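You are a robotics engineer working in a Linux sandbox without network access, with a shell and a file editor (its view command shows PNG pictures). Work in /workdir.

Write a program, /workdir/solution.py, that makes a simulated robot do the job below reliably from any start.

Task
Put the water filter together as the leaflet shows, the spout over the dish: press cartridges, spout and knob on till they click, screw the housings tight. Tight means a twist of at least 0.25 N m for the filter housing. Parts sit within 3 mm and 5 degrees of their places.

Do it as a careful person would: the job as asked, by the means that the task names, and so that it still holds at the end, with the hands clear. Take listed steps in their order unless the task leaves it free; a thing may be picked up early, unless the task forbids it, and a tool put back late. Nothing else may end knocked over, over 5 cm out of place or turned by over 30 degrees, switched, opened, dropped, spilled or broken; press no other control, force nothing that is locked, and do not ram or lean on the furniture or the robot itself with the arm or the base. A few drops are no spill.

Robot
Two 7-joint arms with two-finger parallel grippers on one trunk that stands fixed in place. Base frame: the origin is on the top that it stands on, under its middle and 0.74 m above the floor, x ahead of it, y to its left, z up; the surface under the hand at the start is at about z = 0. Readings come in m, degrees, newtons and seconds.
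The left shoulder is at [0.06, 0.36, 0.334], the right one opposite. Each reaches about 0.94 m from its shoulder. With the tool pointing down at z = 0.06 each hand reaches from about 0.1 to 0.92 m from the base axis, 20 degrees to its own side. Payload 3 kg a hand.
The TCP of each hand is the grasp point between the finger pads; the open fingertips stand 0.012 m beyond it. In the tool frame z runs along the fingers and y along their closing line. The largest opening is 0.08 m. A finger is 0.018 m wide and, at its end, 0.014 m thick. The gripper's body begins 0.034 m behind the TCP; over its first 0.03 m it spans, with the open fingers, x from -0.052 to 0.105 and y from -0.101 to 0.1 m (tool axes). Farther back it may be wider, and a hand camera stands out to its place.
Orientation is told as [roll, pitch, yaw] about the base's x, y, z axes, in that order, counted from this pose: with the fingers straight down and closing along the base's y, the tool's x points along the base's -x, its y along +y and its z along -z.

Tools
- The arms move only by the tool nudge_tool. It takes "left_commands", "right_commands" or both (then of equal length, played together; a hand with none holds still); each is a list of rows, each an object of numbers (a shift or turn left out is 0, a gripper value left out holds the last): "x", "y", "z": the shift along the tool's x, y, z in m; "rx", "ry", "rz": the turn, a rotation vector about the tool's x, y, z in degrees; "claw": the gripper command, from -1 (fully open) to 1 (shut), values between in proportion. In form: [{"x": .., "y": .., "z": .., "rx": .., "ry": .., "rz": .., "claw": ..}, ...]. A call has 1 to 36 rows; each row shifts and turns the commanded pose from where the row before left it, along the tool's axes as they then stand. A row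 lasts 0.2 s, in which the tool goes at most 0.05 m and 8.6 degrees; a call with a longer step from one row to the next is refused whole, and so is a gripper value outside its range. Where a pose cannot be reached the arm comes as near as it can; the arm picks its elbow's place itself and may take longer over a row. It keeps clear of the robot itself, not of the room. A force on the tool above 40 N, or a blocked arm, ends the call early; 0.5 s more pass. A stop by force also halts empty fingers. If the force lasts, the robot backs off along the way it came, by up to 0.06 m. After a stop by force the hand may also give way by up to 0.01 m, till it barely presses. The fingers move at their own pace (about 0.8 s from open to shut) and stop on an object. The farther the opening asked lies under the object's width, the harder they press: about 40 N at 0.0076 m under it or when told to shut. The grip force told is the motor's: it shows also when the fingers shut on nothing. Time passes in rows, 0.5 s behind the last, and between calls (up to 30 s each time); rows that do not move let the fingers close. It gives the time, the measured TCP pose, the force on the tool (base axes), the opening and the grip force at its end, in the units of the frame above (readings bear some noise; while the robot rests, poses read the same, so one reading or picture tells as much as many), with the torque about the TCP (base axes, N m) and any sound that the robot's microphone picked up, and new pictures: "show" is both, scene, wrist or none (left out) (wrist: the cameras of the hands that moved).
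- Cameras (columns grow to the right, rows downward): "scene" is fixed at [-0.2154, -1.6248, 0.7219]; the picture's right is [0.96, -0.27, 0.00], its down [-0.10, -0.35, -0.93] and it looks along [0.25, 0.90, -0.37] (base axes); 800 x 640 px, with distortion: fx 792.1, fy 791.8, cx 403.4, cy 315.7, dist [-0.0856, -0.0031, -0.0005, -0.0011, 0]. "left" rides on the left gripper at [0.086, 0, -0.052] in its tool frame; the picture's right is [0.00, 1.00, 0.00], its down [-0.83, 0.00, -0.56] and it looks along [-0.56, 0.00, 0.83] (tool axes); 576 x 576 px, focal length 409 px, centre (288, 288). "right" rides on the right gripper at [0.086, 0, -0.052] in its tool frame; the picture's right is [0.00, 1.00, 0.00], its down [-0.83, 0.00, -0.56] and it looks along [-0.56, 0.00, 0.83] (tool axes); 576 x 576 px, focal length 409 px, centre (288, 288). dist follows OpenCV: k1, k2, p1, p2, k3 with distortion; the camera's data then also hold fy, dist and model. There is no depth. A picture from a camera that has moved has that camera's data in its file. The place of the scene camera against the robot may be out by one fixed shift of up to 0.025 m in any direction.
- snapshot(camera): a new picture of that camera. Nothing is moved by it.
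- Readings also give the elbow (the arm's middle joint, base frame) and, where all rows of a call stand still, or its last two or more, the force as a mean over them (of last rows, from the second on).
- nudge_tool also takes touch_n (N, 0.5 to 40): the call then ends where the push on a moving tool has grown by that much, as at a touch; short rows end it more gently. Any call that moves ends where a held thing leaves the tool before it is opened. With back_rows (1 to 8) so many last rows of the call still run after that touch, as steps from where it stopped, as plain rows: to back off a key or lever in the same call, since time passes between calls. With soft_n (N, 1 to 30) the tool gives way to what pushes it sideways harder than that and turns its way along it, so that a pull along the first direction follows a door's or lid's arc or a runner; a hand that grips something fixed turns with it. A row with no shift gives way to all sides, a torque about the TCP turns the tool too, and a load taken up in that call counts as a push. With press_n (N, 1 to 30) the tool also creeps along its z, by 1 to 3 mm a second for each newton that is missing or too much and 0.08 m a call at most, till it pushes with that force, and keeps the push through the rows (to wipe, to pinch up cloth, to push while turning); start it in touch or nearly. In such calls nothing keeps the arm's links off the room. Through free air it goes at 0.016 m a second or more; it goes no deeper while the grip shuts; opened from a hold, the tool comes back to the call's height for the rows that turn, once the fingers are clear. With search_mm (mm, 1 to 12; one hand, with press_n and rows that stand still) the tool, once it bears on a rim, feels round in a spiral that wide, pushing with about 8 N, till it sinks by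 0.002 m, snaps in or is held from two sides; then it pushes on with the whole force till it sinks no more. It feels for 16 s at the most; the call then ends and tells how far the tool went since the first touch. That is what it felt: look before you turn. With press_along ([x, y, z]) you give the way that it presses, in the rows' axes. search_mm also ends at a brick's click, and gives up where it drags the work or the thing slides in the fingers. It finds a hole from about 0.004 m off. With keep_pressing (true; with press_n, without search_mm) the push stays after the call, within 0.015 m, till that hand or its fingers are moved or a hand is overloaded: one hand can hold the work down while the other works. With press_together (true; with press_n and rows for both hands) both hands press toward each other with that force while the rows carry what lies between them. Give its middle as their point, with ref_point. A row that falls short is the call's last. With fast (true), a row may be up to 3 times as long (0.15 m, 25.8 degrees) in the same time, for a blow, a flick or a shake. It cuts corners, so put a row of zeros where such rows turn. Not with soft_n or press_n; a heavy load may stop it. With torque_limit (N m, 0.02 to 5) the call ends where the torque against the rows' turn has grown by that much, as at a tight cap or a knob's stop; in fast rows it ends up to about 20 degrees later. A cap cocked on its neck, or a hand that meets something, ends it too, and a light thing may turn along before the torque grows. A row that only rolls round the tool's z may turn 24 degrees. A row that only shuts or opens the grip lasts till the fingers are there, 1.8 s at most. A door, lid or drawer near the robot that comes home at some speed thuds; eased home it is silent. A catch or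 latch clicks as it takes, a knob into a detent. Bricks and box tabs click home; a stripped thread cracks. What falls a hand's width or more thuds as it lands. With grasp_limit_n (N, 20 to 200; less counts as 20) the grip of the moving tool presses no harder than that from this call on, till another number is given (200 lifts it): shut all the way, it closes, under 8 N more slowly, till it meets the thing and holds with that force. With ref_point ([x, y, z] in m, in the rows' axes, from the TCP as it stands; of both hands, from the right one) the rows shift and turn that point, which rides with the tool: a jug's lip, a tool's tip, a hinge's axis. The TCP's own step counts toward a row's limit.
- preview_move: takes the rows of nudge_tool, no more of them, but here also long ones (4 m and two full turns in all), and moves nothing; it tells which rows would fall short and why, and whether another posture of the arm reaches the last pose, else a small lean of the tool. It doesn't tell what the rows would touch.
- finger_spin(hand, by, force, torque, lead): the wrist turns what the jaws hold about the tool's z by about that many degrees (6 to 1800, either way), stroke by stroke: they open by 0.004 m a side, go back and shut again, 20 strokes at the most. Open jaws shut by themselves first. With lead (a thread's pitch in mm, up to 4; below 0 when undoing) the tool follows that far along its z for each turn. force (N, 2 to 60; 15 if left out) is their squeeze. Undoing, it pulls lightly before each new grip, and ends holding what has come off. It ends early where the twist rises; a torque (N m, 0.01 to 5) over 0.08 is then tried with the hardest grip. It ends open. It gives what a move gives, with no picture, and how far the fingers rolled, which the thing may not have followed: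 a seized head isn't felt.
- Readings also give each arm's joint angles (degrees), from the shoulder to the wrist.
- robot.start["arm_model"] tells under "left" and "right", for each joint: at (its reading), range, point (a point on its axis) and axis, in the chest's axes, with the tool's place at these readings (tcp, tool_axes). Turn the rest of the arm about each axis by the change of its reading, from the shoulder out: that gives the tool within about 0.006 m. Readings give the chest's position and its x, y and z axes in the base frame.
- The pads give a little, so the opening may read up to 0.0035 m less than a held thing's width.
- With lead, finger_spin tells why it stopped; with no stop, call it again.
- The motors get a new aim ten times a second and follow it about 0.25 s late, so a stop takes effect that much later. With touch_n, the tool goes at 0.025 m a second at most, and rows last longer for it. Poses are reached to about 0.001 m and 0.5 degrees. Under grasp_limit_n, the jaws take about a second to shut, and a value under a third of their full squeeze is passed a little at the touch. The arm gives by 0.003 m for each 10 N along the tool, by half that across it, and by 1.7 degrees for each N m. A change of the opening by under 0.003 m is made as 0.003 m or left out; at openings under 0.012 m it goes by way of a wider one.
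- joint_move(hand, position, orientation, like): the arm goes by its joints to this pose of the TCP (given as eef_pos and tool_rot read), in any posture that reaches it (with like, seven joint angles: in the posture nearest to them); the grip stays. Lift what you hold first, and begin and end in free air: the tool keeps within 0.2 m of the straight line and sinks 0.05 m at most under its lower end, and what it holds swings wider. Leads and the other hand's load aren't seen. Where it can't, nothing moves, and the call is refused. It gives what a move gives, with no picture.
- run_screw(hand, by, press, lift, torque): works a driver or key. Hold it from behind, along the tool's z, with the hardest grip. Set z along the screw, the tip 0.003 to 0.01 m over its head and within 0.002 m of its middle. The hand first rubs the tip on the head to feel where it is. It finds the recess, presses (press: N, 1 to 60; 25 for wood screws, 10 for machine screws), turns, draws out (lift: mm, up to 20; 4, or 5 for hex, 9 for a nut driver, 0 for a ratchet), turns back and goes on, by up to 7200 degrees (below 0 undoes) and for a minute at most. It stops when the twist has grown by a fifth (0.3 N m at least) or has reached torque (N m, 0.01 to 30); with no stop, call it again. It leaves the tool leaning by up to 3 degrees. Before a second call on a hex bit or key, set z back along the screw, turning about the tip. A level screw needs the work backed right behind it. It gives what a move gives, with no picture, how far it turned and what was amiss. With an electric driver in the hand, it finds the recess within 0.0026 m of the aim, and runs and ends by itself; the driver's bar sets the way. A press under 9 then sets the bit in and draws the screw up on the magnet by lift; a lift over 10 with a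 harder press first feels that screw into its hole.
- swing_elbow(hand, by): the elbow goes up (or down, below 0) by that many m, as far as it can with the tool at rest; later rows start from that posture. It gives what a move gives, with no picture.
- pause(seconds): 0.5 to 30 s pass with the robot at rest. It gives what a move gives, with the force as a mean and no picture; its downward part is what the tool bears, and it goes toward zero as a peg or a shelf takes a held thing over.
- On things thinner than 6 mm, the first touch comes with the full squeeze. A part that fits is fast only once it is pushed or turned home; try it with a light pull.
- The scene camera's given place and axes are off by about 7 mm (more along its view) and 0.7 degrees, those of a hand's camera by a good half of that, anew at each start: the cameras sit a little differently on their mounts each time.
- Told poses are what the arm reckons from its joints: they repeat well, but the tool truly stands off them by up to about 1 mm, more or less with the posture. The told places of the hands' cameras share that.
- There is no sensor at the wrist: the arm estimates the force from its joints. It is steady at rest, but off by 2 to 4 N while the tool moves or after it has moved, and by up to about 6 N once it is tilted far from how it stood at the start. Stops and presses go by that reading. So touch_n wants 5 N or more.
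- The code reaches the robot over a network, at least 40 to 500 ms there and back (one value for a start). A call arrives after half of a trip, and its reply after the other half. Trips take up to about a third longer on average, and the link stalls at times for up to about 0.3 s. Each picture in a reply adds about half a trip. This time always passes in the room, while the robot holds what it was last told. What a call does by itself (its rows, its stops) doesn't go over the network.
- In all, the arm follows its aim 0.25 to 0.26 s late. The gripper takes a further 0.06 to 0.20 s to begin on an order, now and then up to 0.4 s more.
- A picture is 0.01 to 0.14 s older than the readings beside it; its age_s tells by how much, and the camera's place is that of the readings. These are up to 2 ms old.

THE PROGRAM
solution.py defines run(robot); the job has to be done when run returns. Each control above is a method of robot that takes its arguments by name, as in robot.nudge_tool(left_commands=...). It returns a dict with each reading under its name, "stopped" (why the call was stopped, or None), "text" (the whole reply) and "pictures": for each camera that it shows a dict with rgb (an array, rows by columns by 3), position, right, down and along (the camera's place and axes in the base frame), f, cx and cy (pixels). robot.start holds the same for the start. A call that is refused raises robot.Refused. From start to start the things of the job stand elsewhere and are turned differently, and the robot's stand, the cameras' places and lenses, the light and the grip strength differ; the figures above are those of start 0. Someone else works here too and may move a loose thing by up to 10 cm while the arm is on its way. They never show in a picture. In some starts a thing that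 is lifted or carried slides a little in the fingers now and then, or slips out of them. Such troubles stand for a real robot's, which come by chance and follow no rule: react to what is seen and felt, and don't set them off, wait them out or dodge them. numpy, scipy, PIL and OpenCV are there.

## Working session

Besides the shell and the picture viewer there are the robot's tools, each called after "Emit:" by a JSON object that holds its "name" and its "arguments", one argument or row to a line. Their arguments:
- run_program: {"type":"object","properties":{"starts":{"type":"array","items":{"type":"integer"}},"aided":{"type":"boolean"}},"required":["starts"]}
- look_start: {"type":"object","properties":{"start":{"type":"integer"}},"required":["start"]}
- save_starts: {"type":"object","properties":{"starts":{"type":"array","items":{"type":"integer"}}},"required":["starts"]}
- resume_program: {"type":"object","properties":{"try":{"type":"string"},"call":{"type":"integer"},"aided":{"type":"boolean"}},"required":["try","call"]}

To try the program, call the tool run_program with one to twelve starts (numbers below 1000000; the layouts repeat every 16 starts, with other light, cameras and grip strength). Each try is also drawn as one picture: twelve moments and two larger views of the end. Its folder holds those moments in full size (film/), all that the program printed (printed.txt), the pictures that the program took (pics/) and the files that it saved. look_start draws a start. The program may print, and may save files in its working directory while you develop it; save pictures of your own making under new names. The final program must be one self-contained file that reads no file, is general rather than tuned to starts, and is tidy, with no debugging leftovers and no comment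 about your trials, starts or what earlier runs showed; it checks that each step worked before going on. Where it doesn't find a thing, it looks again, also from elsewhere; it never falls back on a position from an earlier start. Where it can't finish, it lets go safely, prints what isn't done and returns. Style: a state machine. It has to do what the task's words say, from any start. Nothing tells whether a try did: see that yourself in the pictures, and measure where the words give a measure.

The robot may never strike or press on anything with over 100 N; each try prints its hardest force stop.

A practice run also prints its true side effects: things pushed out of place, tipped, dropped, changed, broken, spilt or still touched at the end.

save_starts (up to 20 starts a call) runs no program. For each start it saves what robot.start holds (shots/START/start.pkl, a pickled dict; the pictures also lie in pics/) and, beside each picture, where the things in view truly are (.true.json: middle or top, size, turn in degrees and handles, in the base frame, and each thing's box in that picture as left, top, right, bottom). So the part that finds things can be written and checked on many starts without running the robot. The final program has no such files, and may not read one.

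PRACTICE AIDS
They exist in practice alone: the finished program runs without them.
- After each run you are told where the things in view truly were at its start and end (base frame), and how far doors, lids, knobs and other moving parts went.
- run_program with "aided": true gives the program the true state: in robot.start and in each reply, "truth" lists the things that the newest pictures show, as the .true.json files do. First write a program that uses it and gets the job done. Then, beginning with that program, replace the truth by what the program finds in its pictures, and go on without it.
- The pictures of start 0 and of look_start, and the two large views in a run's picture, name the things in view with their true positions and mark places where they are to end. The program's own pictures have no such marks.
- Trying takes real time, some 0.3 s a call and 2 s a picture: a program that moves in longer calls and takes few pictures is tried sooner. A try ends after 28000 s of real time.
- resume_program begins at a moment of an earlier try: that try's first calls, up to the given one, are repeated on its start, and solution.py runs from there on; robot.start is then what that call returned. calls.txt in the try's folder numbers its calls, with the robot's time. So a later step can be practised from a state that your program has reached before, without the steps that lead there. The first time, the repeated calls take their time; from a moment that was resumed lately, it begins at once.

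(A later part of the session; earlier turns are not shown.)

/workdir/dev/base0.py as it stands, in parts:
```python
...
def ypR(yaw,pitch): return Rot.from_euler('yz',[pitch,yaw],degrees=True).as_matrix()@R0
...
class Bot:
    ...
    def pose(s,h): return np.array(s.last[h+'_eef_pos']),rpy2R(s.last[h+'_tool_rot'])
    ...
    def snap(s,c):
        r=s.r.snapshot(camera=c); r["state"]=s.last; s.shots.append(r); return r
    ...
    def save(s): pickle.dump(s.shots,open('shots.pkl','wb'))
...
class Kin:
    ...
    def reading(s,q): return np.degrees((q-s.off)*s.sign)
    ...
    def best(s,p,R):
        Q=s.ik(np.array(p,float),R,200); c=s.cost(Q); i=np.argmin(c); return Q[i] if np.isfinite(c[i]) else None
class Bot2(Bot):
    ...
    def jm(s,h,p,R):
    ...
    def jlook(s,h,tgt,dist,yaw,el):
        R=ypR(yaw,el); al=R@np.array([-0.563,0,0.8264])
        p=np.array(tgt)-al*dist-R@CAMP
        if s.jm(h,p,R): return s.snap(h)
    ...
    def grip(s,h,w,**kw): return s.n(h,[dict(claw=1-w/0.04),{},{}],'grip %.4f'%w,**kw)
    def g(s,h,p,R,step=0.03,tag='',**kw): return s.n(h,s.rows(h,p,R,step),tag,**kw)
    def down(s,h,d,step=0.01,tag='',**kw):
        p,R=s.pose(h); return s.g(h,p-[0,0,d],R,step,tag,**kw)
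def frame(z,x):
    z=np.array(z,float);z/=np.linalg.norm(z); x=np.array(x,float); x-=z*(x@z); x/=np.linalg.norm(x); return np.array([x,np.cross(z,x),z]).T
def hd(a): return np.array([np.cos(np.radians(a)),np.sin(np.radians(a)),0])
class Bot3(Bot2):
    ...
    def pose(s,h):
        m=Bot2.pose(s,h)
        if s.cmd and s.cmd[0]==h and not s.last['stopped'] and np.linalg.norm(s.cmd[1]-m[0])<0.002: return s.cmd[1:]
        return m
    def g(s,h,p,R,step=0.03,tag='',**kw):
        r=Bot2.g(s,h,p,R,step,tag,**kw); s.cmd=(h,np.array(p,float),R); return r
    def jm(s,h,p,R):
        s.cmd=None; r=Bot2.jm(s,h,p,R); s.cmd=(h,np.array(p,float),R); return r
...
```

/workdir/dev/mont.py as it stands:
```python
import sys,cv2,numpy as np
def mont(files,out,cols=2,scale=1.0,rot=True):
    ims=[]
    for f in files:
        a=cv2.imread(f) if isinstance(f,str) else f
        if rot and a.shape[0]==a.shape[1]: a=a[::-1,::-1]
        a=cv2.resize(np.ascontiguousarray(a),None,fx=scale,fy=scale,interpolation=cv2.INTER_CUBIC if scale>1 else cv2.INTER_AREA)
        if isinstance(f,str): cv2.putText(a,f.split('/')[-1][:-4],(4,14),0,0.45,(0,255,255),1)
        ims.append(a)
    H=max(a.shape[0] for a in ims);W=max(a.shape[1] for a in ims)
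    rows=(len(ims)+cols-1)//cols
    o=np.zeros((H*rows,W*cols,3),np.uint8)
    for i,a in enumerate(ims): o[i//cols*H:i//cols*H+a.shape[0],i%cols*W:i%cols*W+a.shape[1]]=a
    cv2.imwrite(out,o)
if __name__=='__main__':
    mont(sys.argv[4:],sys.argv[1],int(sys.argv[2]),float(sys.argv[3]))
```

Emit:
{"name": "resume_program", "arguments": {
  "try": "008_start2",
  "call": 102
}}

```text
start 2: the program ran to its end; ended at 264 s after 26 calls; force stops 0; side effects: none; picture: runs/009_start2/film.png
truly, at the start (base frame, m): seal ring middle [0.295, 0.059, 0.004], turned -179.0 degrees; seal ring middle [0.207, 0.16, 0.004], turned -176.0 degrees; seal ring middle [0.285, -0.042, 0.004], turned 69.0 degrees; drip dish middle [0.227, -0.223, 0.01], turned 39.0 degrees; sediment cartridge middle [0.393, 0.419, 0.017], turned -68.0 degrees; filter housing middle [0.344, 0.264, 0.028], turned 43.0 degrees; carbon cartridge middle [0.492, 0.195, 0.017], turned 86.0 degrees; filter housing middle [0.192, 0.27, 0.028], turned 107.0 degrees; mineral cartridge middle [0.499, 0.04, 0.017], turned 158.0 degrees; filter housing middle [0.596, 0.344, 0.028], turned 89.0 degrees; spout middle [0.36, -0.396, 0.009], turned 144.0 degrees; tap knob middle [0.594, -0.237, 0.013], turned -81.0 degrees; leaflet middle [0.659, 0.042, 0.133], turned -88.0 degrees; spout rest middle [0.406, -0.293, 0.014], turned -91.0 degrees
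truly, at the end (base frame, m): seal ring middle [0.418, 0.084, 0.034], turned 179.0 degrees; seal ring middle [0.418, 0.169, 0.034], turned 118.0 degrees; seal ring middle [0.419, -0.001, 0.034], turned 69.0 degrees; drip dish middle [0.227, -0.223, 0.01], turned 39.0 degrees; filter housing middle [0.418, 0.17, 0.087], turned 78.0 degrees; carbon cartridge middle [0.492, 0.195, 0.017], turned 86.0 degrees; filter housing middle [0.192, 0.27, 0.028], turned 107.0 degrees; mineral cartridge middle [0.499, 0.04, 0.017], turned 158.0 degrees; filter housing middle [0.596, 0.344, 0.028], turned 89.0 degrees; spout middle [0.36, -0.396, 0.009], turned 144.0 degrees; tap knob middle [0.594, -0.237, 0.013], turned -81.0 degrees; leaflet middle [0.659, 0.042, 0.133], turned -88.0 degrees; spout rest middle [0.406, -0.293, 0.014], turned -91.0 degrees
, -0.8, 0.8] T [-0.09, -0.23, 0.02] []
left jm [0.47 0.5  0.19] err [-0.1 -0.2 -0.1] [ 0.2 -0.2  0.1] dq [-3. -0.  3.  0.  1. -0. -1.] dt 3.8 wall 2.0 None
    t 181.1 p [0.4699, 0.5002, 0.0914] [-0.2, -0.2, 0.1] w 0.0799 gf 0.0 F [-1.0, 1.4, 1.9] T [-0.15, -0.11, -0.03] []
   grip 0.0000 t 183.1 p [0.4697, 0.5, 0.0918] [-0.1, 0.1, 0.0] w 0.0547 gf 35.6 F [-1.2, 1.6, 1.4] T [-0.21, -0.25, 0.16] []
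   grip 0.0750 t 184.8 p [0.4697, 0.5, 0.0918] [-0.1, 0.1, 0.0] w 0.0745 gf 0.1 F [-1.1, 1.7, 1.3] T [-0.19, -0.24, 0.17] []
    t 188.0 p [0.4698, 0.5003, 0.0915] [-0.1, -0.1, 90.2] w 0.0745 gf 0.0 F [0.9, -0.6, 0.5] T [0.12, 0.29, 0.01] []
   grip 0.0000 t 189.8 p [0.4699, 0.5004, 0.0915] [-0.2, -0.1, 90.0] w 0.0547 gf 36.4 F [0.9, -0.7, 0.6] T [0.1, 0.29, 0.02] []
    t 192.3 p [0.47, 0.4999, 0.2355] [-0.1, -0.1, 90.0] w 0.0547 gf 35.9 F [-0.3, 1.3, -1.1] T [-0.03, -0.01, -0.04] []
    t 195.6 p [0.4184, 0.1692, 0.235] [-0.1, -0.1, 90.0] w 0.0547 gf 36.0 F [-1.2, 0.2, -1.5] T [0.09, -0.02, 0.09] []
    t 197.9 p [0.4189, 0.17, 0.1599] [0.0, 0.0, 90.0] w 0.0547 gf 36.3 F [0.1, -1.9, -0.4] T [0.18, 0.15, 0.06] []
    t 201.9 p [0.4179, 0.17, 0.1373] [0.0, 0.0, 90.0] w 0.0547 gf 36.0 F [-0.3, 0.7, 3.0] T [0.03, 0.11, 0.01] ["stopped in row 13 (left hand): the force on the tool changed by as much as was asked; the commanded pose now lies on the row's line, as far along as the tool got"]
   finger_spin t 263.7 p [0.4182, 0.1697, 0.1289] [0.0, -0.1, -45.5] w 0.0698 gf 0.1 F [-0.8, -1.2, 0.9] T [0.0, -0.16, -0.03] ['fingers rolled: 895.0', 'strokes: 7', 'stopped: the twist at the wrist rose to the torque asked for']
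clock: 263.7
left_eef_pos: [0.4182, 0.1697, 0.1289]
left_tool_rot: [0.0, -0.1, -45.5]
left_force: [-0.8, -1.2, 0.9]
left_mean force: [-0.67, -1.18, 0.94]
left_wrist_torque: [0.0, -0.16, -0.03]
left_width: 0.0698
left_grasp_force: 0.1
left_joint angles: [17.5, -0.1, 10.5, 155.4, 0.0, 24.6, -17.5]
left_elbow: [0.1321, 0.3212, 0.6502]
right_eef_pos: [0.3499, -0.4501, 0.4004]
right_tool_rot: [-0.1, -0.1, 0.2]
right_force: [-0.7, -0.6, 0.6]
right_mean force: [-0.73, -0.64, 0.57]
right_wrist_torque: [-0.11, -0.14, -0.2]
right_width: 0.0162
right_grasp_force: 0.0
right_joint angles: [-12.3, -47.7, -3.8, 149.8, -2.9, 77.7, -14.4]
right_elbow: [-0.1159, -0.3268, 0.6071]
chest position: [-0.0002, -0.0, 0.334]
chest axes: [[1.0, 0.0, 0.0], [0.0, 1.0, 0.0], [0.0, 0.0, 1.0]]
fingers rolled: 895.0
strokes: 7
stopped: the twist at the wrist rose to the torque asked for
```

```bash
cd /workdir; D=$(ls -d runs/* | tail -1); head -12 $D/printed.txt | cut -c1-430; P=($(ls $D/pics/*_left.png | tail -n +2)); python3 dev/mont.py v/a.png 4 0.5 ${P[@]}; tail -1 $D/calls.txt
```

```text
{'stopped': None, 'text': 'every row is in reach', 'every row is in reach': '', 'pictures': {}}
    t 155.8 p [0.501, 0.3304, 0.2497] [0.0, 41.5, -136.9] w 0.0547 gf 36.0 F [-2.2, -0.5, -1.6] T [0.14, -0.14, -0.18] []
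    t 159.6 p [0.5005, 0.4004, 0.2498] [-0.1, 0.3, -30.0] w 0.0547 gf 36.3 F [0.2, -1.1, -0.1] T [0.19, 0.01, -0.05] []
    t 165.8 p [0.4681, 0.49, 0.1402] [0.1, -48.3, 80.1] w 0.0547 gf 36.0 F [-2.2, -2.8, 1.7] T [0.07, -0.25, -0.04] []
    t 170.2 p [0.4683, 0.4908, 0.0935] [0.2, -48.3, 79.9] w 0.0547 gf 35.5 F [-1.3, 0.5, 0.7] T [0.18, -0.25, 0.1] ["stopped in row 18 (left hand): the force on the tool changed by as much as was asked; the commanded pose now lies on the row's line, as far along as the tool got"]
   grip 0.0800 t 172.6 p [0.4683, 0.4907, 0.0935] [0.1, -48.3, 79.9] w 0.0799 gf 0.2 F [-1.2, 0.1, -0.1] T [0.15, -0.24, 0.09] []
    t 174.0 p [0.4582, 0.4314, 0.1466] [0.1, -48.2, 80.0] w 0.0799 gf 0.0 F [-0.3, -0.7, 1.3] T [-0.18, -0.02, -0.11] []
    t 175.2 p [0.4579, 0.4316, 0.2068] [0.2, -47.9, 79.8] w 0.0799 gf 0.0 F [-1.7, -0.8, 0.8] T [-0.09, -0.23, 0.02] []
left jm [0.47 0.5  0.19] err [-0.1 -0.2 -0.1] [ 0.2 -0.2  0.1] dq [-3. -0.  3.  0.  1. -0. -1.] dt 3.8 wall 2.0 None
    t 181.1 p [0.4699, 0.5002, 0.0914] [-0.2, -0.2, 0.1] w 0.0799 gf 0.0 F [-1.0, 1.4, 1.9] T [-0.15, -0.11, -0.03] []
   grip 0.0000 t 183.1 p [0.4697, 0.5, 0.0918] [-0.1, 0.1, 0.0] w 0.0547 gf 35.6 F [-1.2, 1.6, 1.4] T [-0.21, -0.25, 0.16] []
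   grip 0.0750 t 184.8 p [0.4697, 0.5, 0.0918] [-0.1, 0.1, 0.0] w 0.0745 gf 0.1 F [-1.1, 1.7, 1.3] T [-0.19, -0.24, 0.17] []
128 264.1 s snapshot
```

View /workdir/v/a.png

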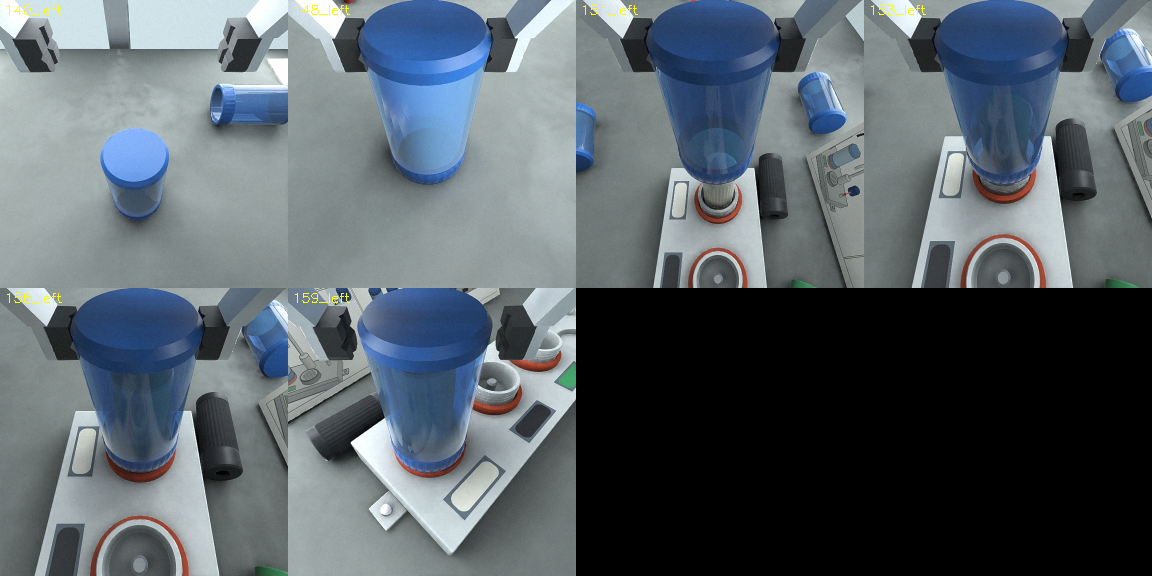

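```bash
cd /workdir
cat dev/base0.py > solution.py; cat >> solution.py <<'E'
def run(robot):
    b=Bot3(robot); h='left'
    def rz(a,n=1,**kw):
        b.last=robot.nudge_tool(left_commands=[dict(rz=a)]*n+[{},{}],**kw); r=b.last
        print(r['left_tool_rot'][2],r['left_wrist_torque'][2],r['left_force'][2],r['left_width'],[l for l in r['text'].split('\n') if l.startswith(('heard','stopped'))])
    rz(15,6); b.grip(h,0,grasp_limit_n=200); rz(0)
    for i in range(14): rz(1.5)
    for i in range(14): rz(4)
    print('back')
    for i in range(12): rz(-3)
    b.grip(h,0.08); b.down(h,-0.1,0.03); b.jm(h,[0.35,0.55,0.40],ypR(0,0))
E
```

```text
(no output)
```

Emit:
{"name": "resume_program", "arguments": {
  "try": "009_start2",
  "call": 128
}}

```text
start 2: the program ran to its end; ended at 335 s after 46 calls; force stops 0; side effects: none; picture: runs/010_start2/film.png
truly, at the start (base frame, m): seal ring middle [0.295, 0.059, 0.004], turned -179.0 degrees; seal ring middle [0.207, 0.16, 0.004], turned -176.0 degrees; seal ring middle [0.285, -0.042, 0.004], turned 69.0 degrees; drip dish middle [0.227, -0.223, 0.01], turned 39.0 degrees; sediment cartridge middle [0.393, 0.419, 0.017], turned -68.0 degrees; filter housing middle [0.344, 0.264, 0.028], turned 43.0 degrees; carbon cartridge middle [0.492, 0.195, 0.017], turned 86.0 degrees; filter housing middle [0.192, 0.27, 0.028], turned 107.0 degrees; mineral cartridge middle [0.499, 0.04, 0.017], turned 158.0 degrees; filter housing middle [0.596, 0.344, 0.028], turned 89.0 degrees; spout middle [0.36, -0.396, 0.009], turned 144.0 degrees; tap knob middle [0.594, -0.237, 0.013], turned -81.0 degrees; leaflet middle [0.659, 0.042, 0.133], turned -88.0 degrees; spout rest middle [0.406, -0.293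, 0.014], turned -91.0 degrees
truly, at the end (base frame, m): seal ring middle [0.418, 0.084, 0.034], turned 179.0 degrees; seal ring middle [0.418, 0.169, 0.034], turned 117.0 degrees; seal ring middle [0.419, -0.001, 0.034], turned 69.0 degrees; drip dish middle [0.227, -0.223, 0.01], turned 39.0 degrees; filter housing middle [0.418, 0.17, 0.087], turned 81.0 degrees; carbon cartridge middle [0.492, 0.195, 0.017], turned 86.0 degrees; filter housing middle [0.192, 0.27, 0.028], turned 107.0 degrees; mineral cartridge middle [0.499, 0.04, 0.017], turned 158.0 degrees; filter housing middle [0.596, 0.344, 0.028], turned 89.0 degrees; spout middle [0.36, -0.396, 0.009], turned 144.0 degrees; tap knob middle [0.594, -0.237, 0.013], turned -81.0 degrees; spout rest middle [0.406, -0.293, 0.014], turned -91.0 degrees
-135.7 0.03 1.0 0.0698 []
   grip 0.0000 t 268.5 p [0.4182, 0.17, 0.1283] [0.0, 0.0, -135.6] w 0.0547 gf 36.1 F [0.9, 0.2, 1.2] T [0.8, 0.94, 0.15] []
-135.7 0.09 0.8 0.0547 []
-136.4 0.43 1.1 0.0547 []
-137.2 0.79 1.2 0.0547 []
-138.3 0.96 0.7 0.0547 []
-139.6 1.13 0.0 0.0547 []
-141.0 0.93 -0.3 0.0547 []
-142.7 1.01 -0.9 0.0551 []
-144.4 0.87 -0.2 0.0554 []
-146.2 0.78 0.1 0.0554 []
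-147.5 0.64 0.0 0.0554 []
-149.0 0.81 0.3 0.0554 []
-150.8 0.87 0.1 0.0554 []
-152.3 0.86 -0.1 0.0554 []
-154.0 0.72 0.2 0.0554 []
-155.6 0.66 0.7 0.0551 []
-159.8 0.36 1.3 0.0547 []
-162.7 1.32 1.0 0.0547 []
-166.9 0.74 2.1 0.0551 []
-171.4 0.5 1.9 0.0554 []
-175.6 0.27 1.1 0.0554 []
180.0 -0.07 1.2 0.0551 []
175.9 0.48 -0.2 0.0547 []
173.6 1.24 -0.4 0.0547 []
168.7 0.54 1.0 0.0554 []
164.4 0.32 1.1 0.0554 []
160.2 0.72 1.4 0.0554 []
156.1 0.45 2.1 0.0551 []
152.2 0.12 3.3 0.0547 []
149.0 0.5 0.2 0.0551 []
back
149.7 -0.52 0.4 0.0547 []
152.2 -0.46 0.2 0.0547 []
154.8 -0.85 0.0 0.0547 []
157.9 -1.04 0.6 0.0551 []
161.3 -0.76 0.7 0.0554 []
164.2 -0.3 0.0 0.0554 []
167.4 -0.27 0.1 0.0554 []
170.7 -0.56 0.7 0.0551 []
173.9 -0.24 0.5 0.0547 []
176.1 -0.47 0.0 0.0547 []
179.1 -1.08 0.5 0.0547 []
-176.8 -0.17 -0.1 0.0547 []
   grip 0.0800 t 329.1 p [0.4181, 0.1702, 0.1291] [0.3, 0.1, -176.9] w 0.0796 gf 0.1 F [-0.4, -0.3, 0.3] T [0.03, -0.03, -0.09] []
    t 330.8 p [0.4175, 0.1699, 0.229] [0.3, 0.1, -176.8] w 0.0796 gf 0.1 F [0.1, -1.1, 0.0] T [0.17, 0.16, 0.02] []
left jm [0.35 0.55 0.4 ] err [-0.6  0.1  0.1] [-0.1 -0.1 -0. ] dq [-0. -0. -0.  0. -0. -0. -0.] dt 3.9 wall 1.7 None
```

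```bash
cd /workdir
cat dev/base0.py > solution.py; cat >> solution.py <<'E'
def run(robot):
    b=Bot3(robot); h='right'; B=np.array([0.41,0.030,0]); U=np.array([0,0,1.])
    R=ypR(90,0); c=np.array([0.227,-0.223,0])
    b.grip(h,0.075); b.g(h,[0.35,-0.2,0.2],R); b.g(h,c+[0,0.0,0.1],R); b.g(h,c+[0,0,0.021],R); b.grip(h,0); b.snap(h); b.g(h,c+[0,0,0.12],R)
    t=B+[-0.021,-0.102,0]; b.g(h,t+[0,0,0.12],R); b.g(h,t+[0,0,0.058],R); b.g(h,t+[0,0,0.035],R,0.002,touch_n=6); b.snap(h); b.grip(h,0.066); b.g(h,t+[0,0,0.15],R); b.snap(h)
    a=hd(113.9); p=np.array([0.4152,-0.4578,0])+a*0.09+U*0.0135; th=np.radians(10)
    R=frame(-U*np.cos(th)-a*np.sin(th),a)
    b.grip(h,0.03); b.g(h,[0.42,-0.3,0.25],ypR(0,0)); b.g(h,p+[0,0,0.12],R); b.g(h,p+[0,0,0.03],R); b.snap(h); b.g(h,p,R,0.005,touch_n=6); b.grip(h,0); b.snap(h); b.g(h,p+[0,0,0.2],R); b.snap(h)
    n=hd(90); th-=np.radians(3.6); R=frame(n*np.cos(th)-U*np.sin(th),U); p=np.array([0.56,-0.40,0.09])
    print(b.K[h].reading(b.K[h].best(p,R)))
    if not b.jm(h,p+[0,0,0.1],R): return
    b.snap(h); b.g(h,p+[0,0,0.01],R); b.g(h,p-[0,0,0.01],R,0.002,touch_n=6); b.snap(h); b.grip(h,0.013); b.snap(h); b.grip(h,0.04); p,R=b.pose(h); b.g(h,p-R[:,2]*0.06,R); b.snap(h); b.g(h,p-R[:,2]*0.06+[0,0,0.16],R)
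    b.jlook(h,[0.56,-0.40,0.07],0.27,0,0); b.jlook(h,[0.56,-0.40,0.07],0.27,90,0)
    b.save()
E
```

```text
(no output)
```

Emit:
{"name": "resume_program", "arguments": {
  "try": "010_start2",
  "call": 174
}}

```text
start 2: the program crashed; ended at 351 s after 10 calls; force stops 0; side effects: none; picture: runs/011_start2/film.png
truly, at the start (base frame, m): seal ring middle [0.295, 0.059, 0.004], turned -179.0 degrees; seal ring middle [0.207, 0.16, 0.004], turned -176.0 degrees; seal ring middle [0.285, -0.042, 0.004], turned 69.0 degrees; drip dish middle [0.227, -0.223, 0.01], turned 39.0 degrees; sediment cartridge middle [0.393, 0.419, 0.017], turned -68.0 degrees; filter housing middle [0.344, 0.264, 0.028], turned 43.0 degrees; carbon cartridge middle [0.492, 0.195, 0.017], turned 86.0 degrees; filter housing middle [0.192, 0.27, 0.028], turned 107.0 degrees; mineral cartridge middle [0.499, 0.04, 0.017], turned 158.0 degrees; filter housing middle [0.596, 0.344, 0.028], turned 89.0 degrees; spout middle [0.36, -0.396, 0.009], turned 144.0 degrees; tap knob middle [0.594, -0.237, 0.013], turned -81.0 degrees; leaflet middle [0.659, 0.042, 0.133], turned -88.0 degrees; spout rest middle [0.406, -0.293, 0.014], turned -91.0 degrees
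truly, at the end (base frame, m): seal ring middle [0.418, 0.084, 0.034], turned 179.0 degrees; seal ring middle [0.418, 0.169, 0.034], turned 117.0 degrees; seal ring middle [0.419, -0.001, 0.034], turned 69.0 degrees; drip dish middle [0.227, -0.223, 0.01], turned 39.0 degrees; filter housing middle [0.418, 0.17, 0.087], turned 81.0 degrees; carbon cartridge middle [0.492, 0.195, 0.017], turned 86.0 degrees; filter housing middle [0.192, 0.27, 0.028], turned 107.0 degrees; mineral cartridge middle [0.499, 0.04, 0.017], turned 158.0 degrees; filter housing middle [0.596, 0.344, 0.028], turned 89.0 degrees; spout middle [0.36, -0.396, 0.009], turned 144.0 degrees; tap knob middle [0.594, -0.237, 0.013], turned -81.0 degrees; spout rest middle [0.406, -0.293, 0.014], turned -91.0 degrees; leaflet middle [0.659, 0.042, 0.133], turned -88.0 degrees
0.02, -0.2, -0.18] ['right hand out of reach, approached as far as the arm can: row 1 (row 1: joint 4 at its end (1 is at the shoulder); short by 0.018 m and 0.0 degrees)']
   grip 0.0000 t 346.4 p [0.2733, -0.2137, 0.1305] [0.1, 0.4, 89.9] w 0.0 gf 28.0 F [-0.2, -0.2, -0.6] T [-0.02, -0.2, -0.2] []
    t 347.9 p [0.2733, -0.2138, 0.1303] [0.1, 0.4, 89.9] w 0.0 gf 27.6 F [0.6, 0.0, -0.4] T [-0.06, -0.17, -0.1] ['right hand out of reach, approached as far as the arm can: row 1 (row 1: joint 4 at its end (1 is at the shoulder); short by 0.023 m and 0.0 degrees)']
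    t 349.4 p [0.3063, -0.173, 0.1271] [0.1, 0.1, 89.9] w 0.0 gf 27.7 F [-0.6, 1.0, -0.2] T [-0.21, -0.15, -0.21] ["right hand out of reach, approached as far as the arm can: row 3 (row 3: the arm would meet the robot's body; short by 0.026 m and 0.0 degrees)"]
    t 350.4 p [0.3061, -0.1732, 0.1271] [0.1, 0.1, 89.9] w 0.0 gf 28.1 F [-0.6, 1.0, -0.3] T [-0.19, -0.15, -0.2] ["right hand out of reach, approached as far as the arm can: row 1 (row 1: the arm would meet the robot's body; short by 0.03 m and 0.0 degrees)"]
Traceback (most recent call last):
  File "solution.py", line 143, in run
    t=B+[-0.021,-0.102,0]; b.g(h,t+[0,0,0.12],R); b.g(h,t+[0,0,0.058],R); b.g(h,t+[0,0,0.035],R,0.002,touch_n=6); b.snap(h); b.grip(h,0.066); b.g(h,t+[0,0,0.15],R); b.snap(h)
                                                                          ~~~^^^^^^^^^^^^^^^^^^^^^^^^^^^^^^^^^^^
  File "solution.py", line 126, in g
    r=Bot2.g(s,h,p,R,step,tag,**kw); s.cmd=(h,np.array(p,float),R); return r
  File "solution.py", line 113, in g
    def g(s,h,p,R,step=0.03,tag='',**kw): return s.n(h,s.rows(h,p,R,step),tag,**kw)
                                                 ~~~^^^^^^^^^^^^^^^^^^^^^^^^^^^^^^^
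  File "solution.py", line 111, in n
    s.last=s.r.nudge_tool(**{h+'_commands':[{k:float(v) for k,v in r.items()} for r in rows]},**kw); s.say(h,tag); return s.last
           ~~~~~~~~~~~~~~^^^^^^^^^^^^^^^^^^^^^^^^^^^^^^^^^^^^^^^^^^^^^^^^^^^^^^^^^^^^^^^^^^^^^^^^^^
Refused: the rows must be a list of 1 to 36 entries
```

```bash
cd /workdir; D=$(ls -d runs/* | tail -1); head -16 $D/printed.txt | cut -c1-230; P=($(ls $D/pics/*_right.png | tail -n +2)); python3 dev/mont.py v/a.png 5 0.5 ${P[@]}; tail -1 $D/calls.txt
```

```text
   grip 0.0750 t 336.9 p [0.3497, -0.4501, 0.4002] [-0.1, -0.1, 0.2] w 0.0749 gf 0.0 F [-1.0, -0.6, 0.4] T [-0.08, -0.16, -0.23] []
    t 340.1 p [0.3501, -0.2001, 0.1994] [0.2, -0.1, 90.1] w 0.0749 gf 0.0 F [-0.4, 0.5, 1.0] T [-0.09, -0.1, -0.21] []
    t 343.4 p [0.2747, -0.2139, 0.1379] [-0.2, -0.1, 89.9] w 0.0749 gf 0.0 F [0.7, 0.3, -0.4] T [0.01, -0.12, -0.15] ['right hand out of reach, approached as far as the arm can: row 4 (row 4: joint 4 at its end (1 is at the should
    t 344.4 p [0.2733, -0.2135, 0.1305] [0.1, 0.4, 89.9] w 0.0749 gf 0.0 F [-0.2, -0.2, -0.6] T [-0.02, -0.2, -0.18] ['right hand out of reach, approached as far as the arm can: row 1 (row 1: joint 4 at its end (1 is at the should
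   grip 0.0000 t 346.4 p [0.2733, -0.2137, 0.1305] [0.1, 0.4, 89.9] w 0.0 gf 28.0 F [-0.2, -0.2, -0.6] T [-0.02, -0.2, -0.2] []
    t 347.9 p [0.2733, -0.2138, 0.1303] [0.1, 0.4, 89.9] w 0.0 gf 27.6 F [0.6, 0.0, -0.4] T [-0.06, -0.17, -0.1] ['right hand out of reach, approached as far as the arm can: row 1 (row 1: joint 4 at its end (1 is at the shoulder);
    t 349.4 p [0.3063, -0.173, 0.1271] [0.1, 0.1, 89.9] w 0.0 gf 27.7 F [-0.6, 1.0, -0.2] T [-0.21, -0.15, -0.21] ["right hand out of reach, approached as far as the arm can: row 3 (row 3: the arm would meet the robot's body; shor
    t 350.4 p [0.3061, -0.1732, 0.1271] [0.1, 0.1, 89.9] w 0.0 gf 28.1 F [-0.6, 1.0, -0.3] T [-0.19, -0.15, -0.2] ["right hand out of reach, approached as far as the arm can: row 1 (row 1: the arm would meet the robot's body; shor
Traceback (most recent call last):
  File "solution.py", line 143, in run
    t=B+[-0.021,-0.102,0]; b.g(h,t+[0,0,0.12],R); b.g(h,t+[0,0,0.058],R); b.g(h,t+[0,0,0.035],R,0.002,touch_n=6); b.snap(h); b.grip(h,0.066); b.g(h,t+[0,0,0.15],R); b.snap(h)
                                                                          ~~~^^^^^^^^^^^^^^^^^^^^^^^^^^^^^^^^^^^
183 350.4 s nudge_toolTraceback (most recent call last):
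  File "/workdir/dev/mont.py", line 16, in <module>
    mont(sys.argv[4:],sys.argv[1],int(sys.argv[2]),float(sys.argv[3]))
    ~~~~^^^^^^^^^^^^^^^^^^^^^^^^^^^^^^^^^^^^^^^^^^^^^^^^^^^^^^^^^^^^^^
  File "/workdir/dev/mont.py", line 10, in mont
    H=max(a.shape[0] for a in ims);W=max(a.shape[1] for a in ims)
ValueError: max() iterable argument is empty
```

View /workdir/v/a.png

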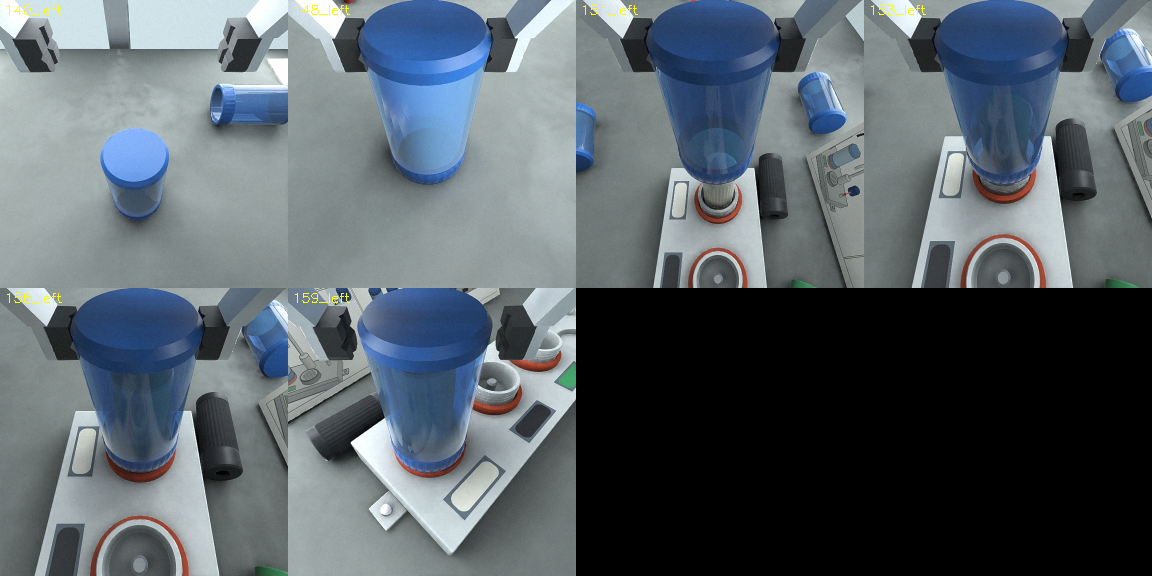

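```bash
cd /workdir
cat dev/base0.py > solution.py; cat >> solution.py <<'E'
def run(robot):
    b=Bot3(robot); h='left'; B=np.array([0.41,0.030,0]); U=np.array([0,0,1.])
    R=ypR(-90,0); c=np.array([0.227,-0.223,0])
    b.grip(h,0.075); b.jm(h,[0.35,0.0,0.25],R); b.g(h,c+[0,0.0,0.1],R); b.g(h,c+[0,0,0.021],R); b.grip(h,0); b.snap(h); b.g(h,c+[0,0,0.12],R)
    t=B+[-0.021,-0.102,0]; b.g(h,t+[0,0,0.12],R); b.g(h,t+[0,0,0.058],R); b.g(h,t+[0,0,0.035],R,0.002,touch_n=6); b.snap(h); b.grip(h,0.066); b.g(h,t+[0,0,0.25],R); b.snap(h)
    b.jm(h,[0.35,0.55,0.40],ypR(0,0)); h='right'
    a=hd(113.9); p=np.array([0.4152,-0.4578,0])+a*0.09+U*0.0145; th=np.radians(10)
    R=frame(-U*np.cos(th)-a*np.sin(th),a)
    b.grip(h,0.03); b.g(h,[0.42,-0.3,0.25],ypR(0,0)); b.g(h,p+[0,0,0.12],R); b.g(h,p+[0,0,0.03],R); b.snap(h); b.g(h,p,R,0.005,touch_n=6); b.grip(h,0); b.snap(h); b.g(h,p+[0,0,0.2],R); b.snap(h)
    th-=np.radians(3.6); p=np.array([0.56,-0.42,0.09])
    for ny in (90,110,130,-90,-110):
        n=hd(ny); R=frame(n*np.cos(th)-U*np.sin(th),U); q=b.K[h].best(p,R); print(ny,None if q is None else b.K[h].reading(q).round())
        if q is not None and b.jm(h,p+[0,0,0.1],R): break
    else: return
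    b.snap(h); b.g(h,p+[0,0,0.01],R); b.g(h,p-[0,0,0.01],R,0.002,touch_n=6); b.snap(h); b.grip(h,0.013); b.snap(h); b.grip(h,0.04); p,R=b.pose(h); b.g(h,p-R[:,2]*0.06,R); b.snap(h); b.g(h,p-R[:,2]*0.06+[0,0,0.16],R)
    b.jlook(h,[0.56,-0.42,0.07],0.29,0,0); b.jlook(h,[0.56,-0.42,0.07],0.29,90,0)
    b.save()
E
```

```text
(no output)
```

Emit:
{"name": "resume_program", "arguments": {
  "try": "010_start2",
  "call": 174
}}

```text
start 2: the program ran to its end; ended at 403 s after 40 calls; force stops 0; side effects: none; picture: runs/012_start2/film.png
truly, at the start (base frame, m): seal ring middle [0.295, 0.059, 0.004], turned -179.0 degrees; seal ring middle [0.207, 0.16, 0.004], turned -176.0 degrees; seal ring middle [0.285, -0.042, 0.004], turned 69.0 degrees; drip dish middle [0.227, -0.223, 0.01], turned 39.0 degrees; sediment cartridge middle [0.393, 0.419, 0.017], turned -68.0 degrees; filter housing middle [0.344, 0.264, 0.028], turned 43.0 degrees; carbon cartridge middle [0.492, 0.195, 0.017], turned 86.0 degrees; filter housing middle [0.192, 0.27, 0.028], turned 107.0 degrees; mineral cartridge middle [0.499, 0.04, 0.017], turned 158.0 degrees; filter housing middle [0.596, 0.344, 0.028], turned 89.0 degrees; spout middle [0.36, -0.396, 0.009], turned 144.0 degrees; tap knob middle [0.594, -0.237, 0.013], turned -81.0 degrees; leaflet middle [0.659, 0.042, 0.133], turned -88.0 degrees; spout rest middle [0.406, -0.293, 0.014], turned -91.0 degrees
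truly, at the end (base frame, m): seal ring middle [0.418, 0.084, 0.034], turned 179.0 degrees; seal ring middle [0.418, 0.169, 0.034], turned 117.0 degrees; seal ring middle [0.419, -0.001, 0.034], turned 69.0 degrees; drip dish middle [0.389, -0.072, 0.032], turned 39.0 degrees; filter housing middle [0.418, 0.17, 0.087], turned 81.0 degrees; carbon cartridge middle [0.492, 0.195, 0.017], turned 86.0 degrees; filter housing middle [0.192, 0.27, 0.028], turned 107.0 degrees; mineral cartridge middle [0.499, 0.04, 0.017], turned 158.0 degrees; filter housing middle [0.596, 0.344, 0.028], turned 89.0 degrees; spout middle [0.536, -0.419, 0.075], turned -85.0 degrees; tap knob middle [0.594, -0.237, 0.013], turned -81.0 degrees; spout rest middle [0.406, -0.293, 0.014], turned -91.0 degrees
.0425] [0.0, 0.1, -90.0] w 0.0666 gf 0.0 F [-0.4, 0.0, 1.1] T [0.14, 0.06, 0.06] []
    t 359.1 p [0.3894, -0.0712, 0.2502] [0.0, 0.1, -90.0] w 0.0666 gf 0.1 F [0.3, 0.7, 0.4] T [-0.12, -0.09, 0.01] []
left jm [0.35 0.55 0.4 ] err [-0.2 -0.4  0.3] [0.2 0.  0.1] dq [ 1. -0. -1. -0. -0.  0.  0.] dt 3.2 wall 1.3 None
   grip 0.0300 t 364.0 p [0.3497, -0.4502, 0.4002] [-0.1, -0.1, 0.2] w 0.0302 gf 0.0 F [-0.4, -0.2, 0.7] T [-0.08, -0.15, -0.2] []
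    t 366.4 p [0.4205, -0.2991, 0.2493] [-0.2, 0.0, 0.1] w 0.0302 gf 0.1 F [-0.2, 0.2, 1.0] T [0.0, -0.07, -0.06] []
    t 369.0 p [0.3786, -0.3744, 0.1344] [0.3, -9.7, -66.2] w 0.0302 gf 0.1 F [0.5, -0.1, 0.1] T [0.06, 0.04, -0.23] []
    t 372.1 p [0.3792, -0.3753, 0.0442] [-0.1, -10.1, -65.9] w 0.0302 gf 0.1 F [-1.2, 0.4, -0.1] T [-0.03, -0.2, -0.07] []
    t 374.6 p [0.379, -0.3748, 0.014] [-0.2, -10.0, -65.9] w 0.0302 gf 0.1 F [-0.6, -0.8, 0.2] T [0.02, -0.12, 0.03] []
   grip 0.0000 t 376.4 p [0.3789, -0.3748, 0.0141] [-0.2, -10.0, -65.9] w 0.0076 gf 36.0 F [-0.8, -0.8, 0.2] T [0.01, -0.11, 0.03] []
    t 379.3 p [0.3785, -0.3755, 0.2143] [-0.2, -9.9, -65.9] w 0.0076 gf 36.4 F [-1.3, 0.5, -2.8] T [-0.08, -0.07, -0.2] []
90 [-28.  45.  -1. 108.  62.  97.  23.]
right jm [ 0.56 -0.42  0.19] err [ 0.1 -0.4 -0.7] [-0.1  0.3  0. ] dq [-0.  0.  0. -0.  0.  0. -0.] dt 4.1 wall 2.7 None
    t 385.5 p [0.5597, -0.4204, 0.0999] [0.3, 83.8, -89.8] w 0.0076 gf 36.4 F [-6.9, 1.8, 2.2] T [-0.41, -0.03, -0.75] []
    t 388.1 p [0.5605, -0.4209, 0.0871] [-0.2, 83.8, -90.3] w 0.0076 gf 35.7 F [-4.2, 2.0, 3.3] T [-0.49, 0.0, -0.71] ["stopped in row 9 (right hand): the force on the tool changed by as much as was asked; the commanded pose now lies on the row's line, as far along as the tool got"]
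   grip 0.0130 t 390.5 p [0.5594, -0.4203, 0.0872] [-0.2, 83.8, -90.3] w 0.0133 gf 0.1 F [-4.1, 2.5, 2.9] T [-0.46, 0.03, -0.7] []
   grip 0.0400 t 392.8 p [0.5594, -0.4203, 0.0872] [-0.1, 83.8, -90.2] w 0.0403 gf 0.1 F [-4.2, 2.5, 3.0] T [-0.48, 0.01, -0.71] []
    t 394.0 p [0.5597, -0.4797, 0.0939] [-0.5, 83.8, -90.6] w 0.0403 gf 0.1 F [-4.6, 3.4, 1.5] T [-0.28, 0.21, -0.6] []
    t 396.5 p [0.5596, -0.4794, 0.2536] [-0.7, 83.7, -90.8] w 0.0403 gf 0.1 F [-4.9, 2.8, 1.7] T [-0.26, 0.04, -0.72] []
right jm [ 0.483 -0.42   0.258] err [-0.3  0.  -0.4] [0. 0. 0.] dq [ 1. -0. -1.  0. -0. -0.  0.] dt 2.5 wall 1.3 None
right jm [ 0.56  -0.497  0.258] err [0.1 0.4 0. ] [-0.1  0.1 -0.1] dq [ 11.   0. -11.  -0.  -0.   0.   0.] dt 3.8 wall 1.7 None
```

```bash
cd /workdir; ls; wc -l dev/*.py; ls runs
```

```text
dev
pics
runs
shots
solution.py
src
start0
v
  138 dev/base0.py
   37 dev/fitbase.py
   54 dev/kin0.py
   39 dev/meas.py
   34 dev/mini.py
   16 dev/mont.py
  318 total
002_start1
003_start2
004_start2
005_start2
006_start2
007_start2
008_start2
009_start2
010_start2
011_start2
012_start2
```

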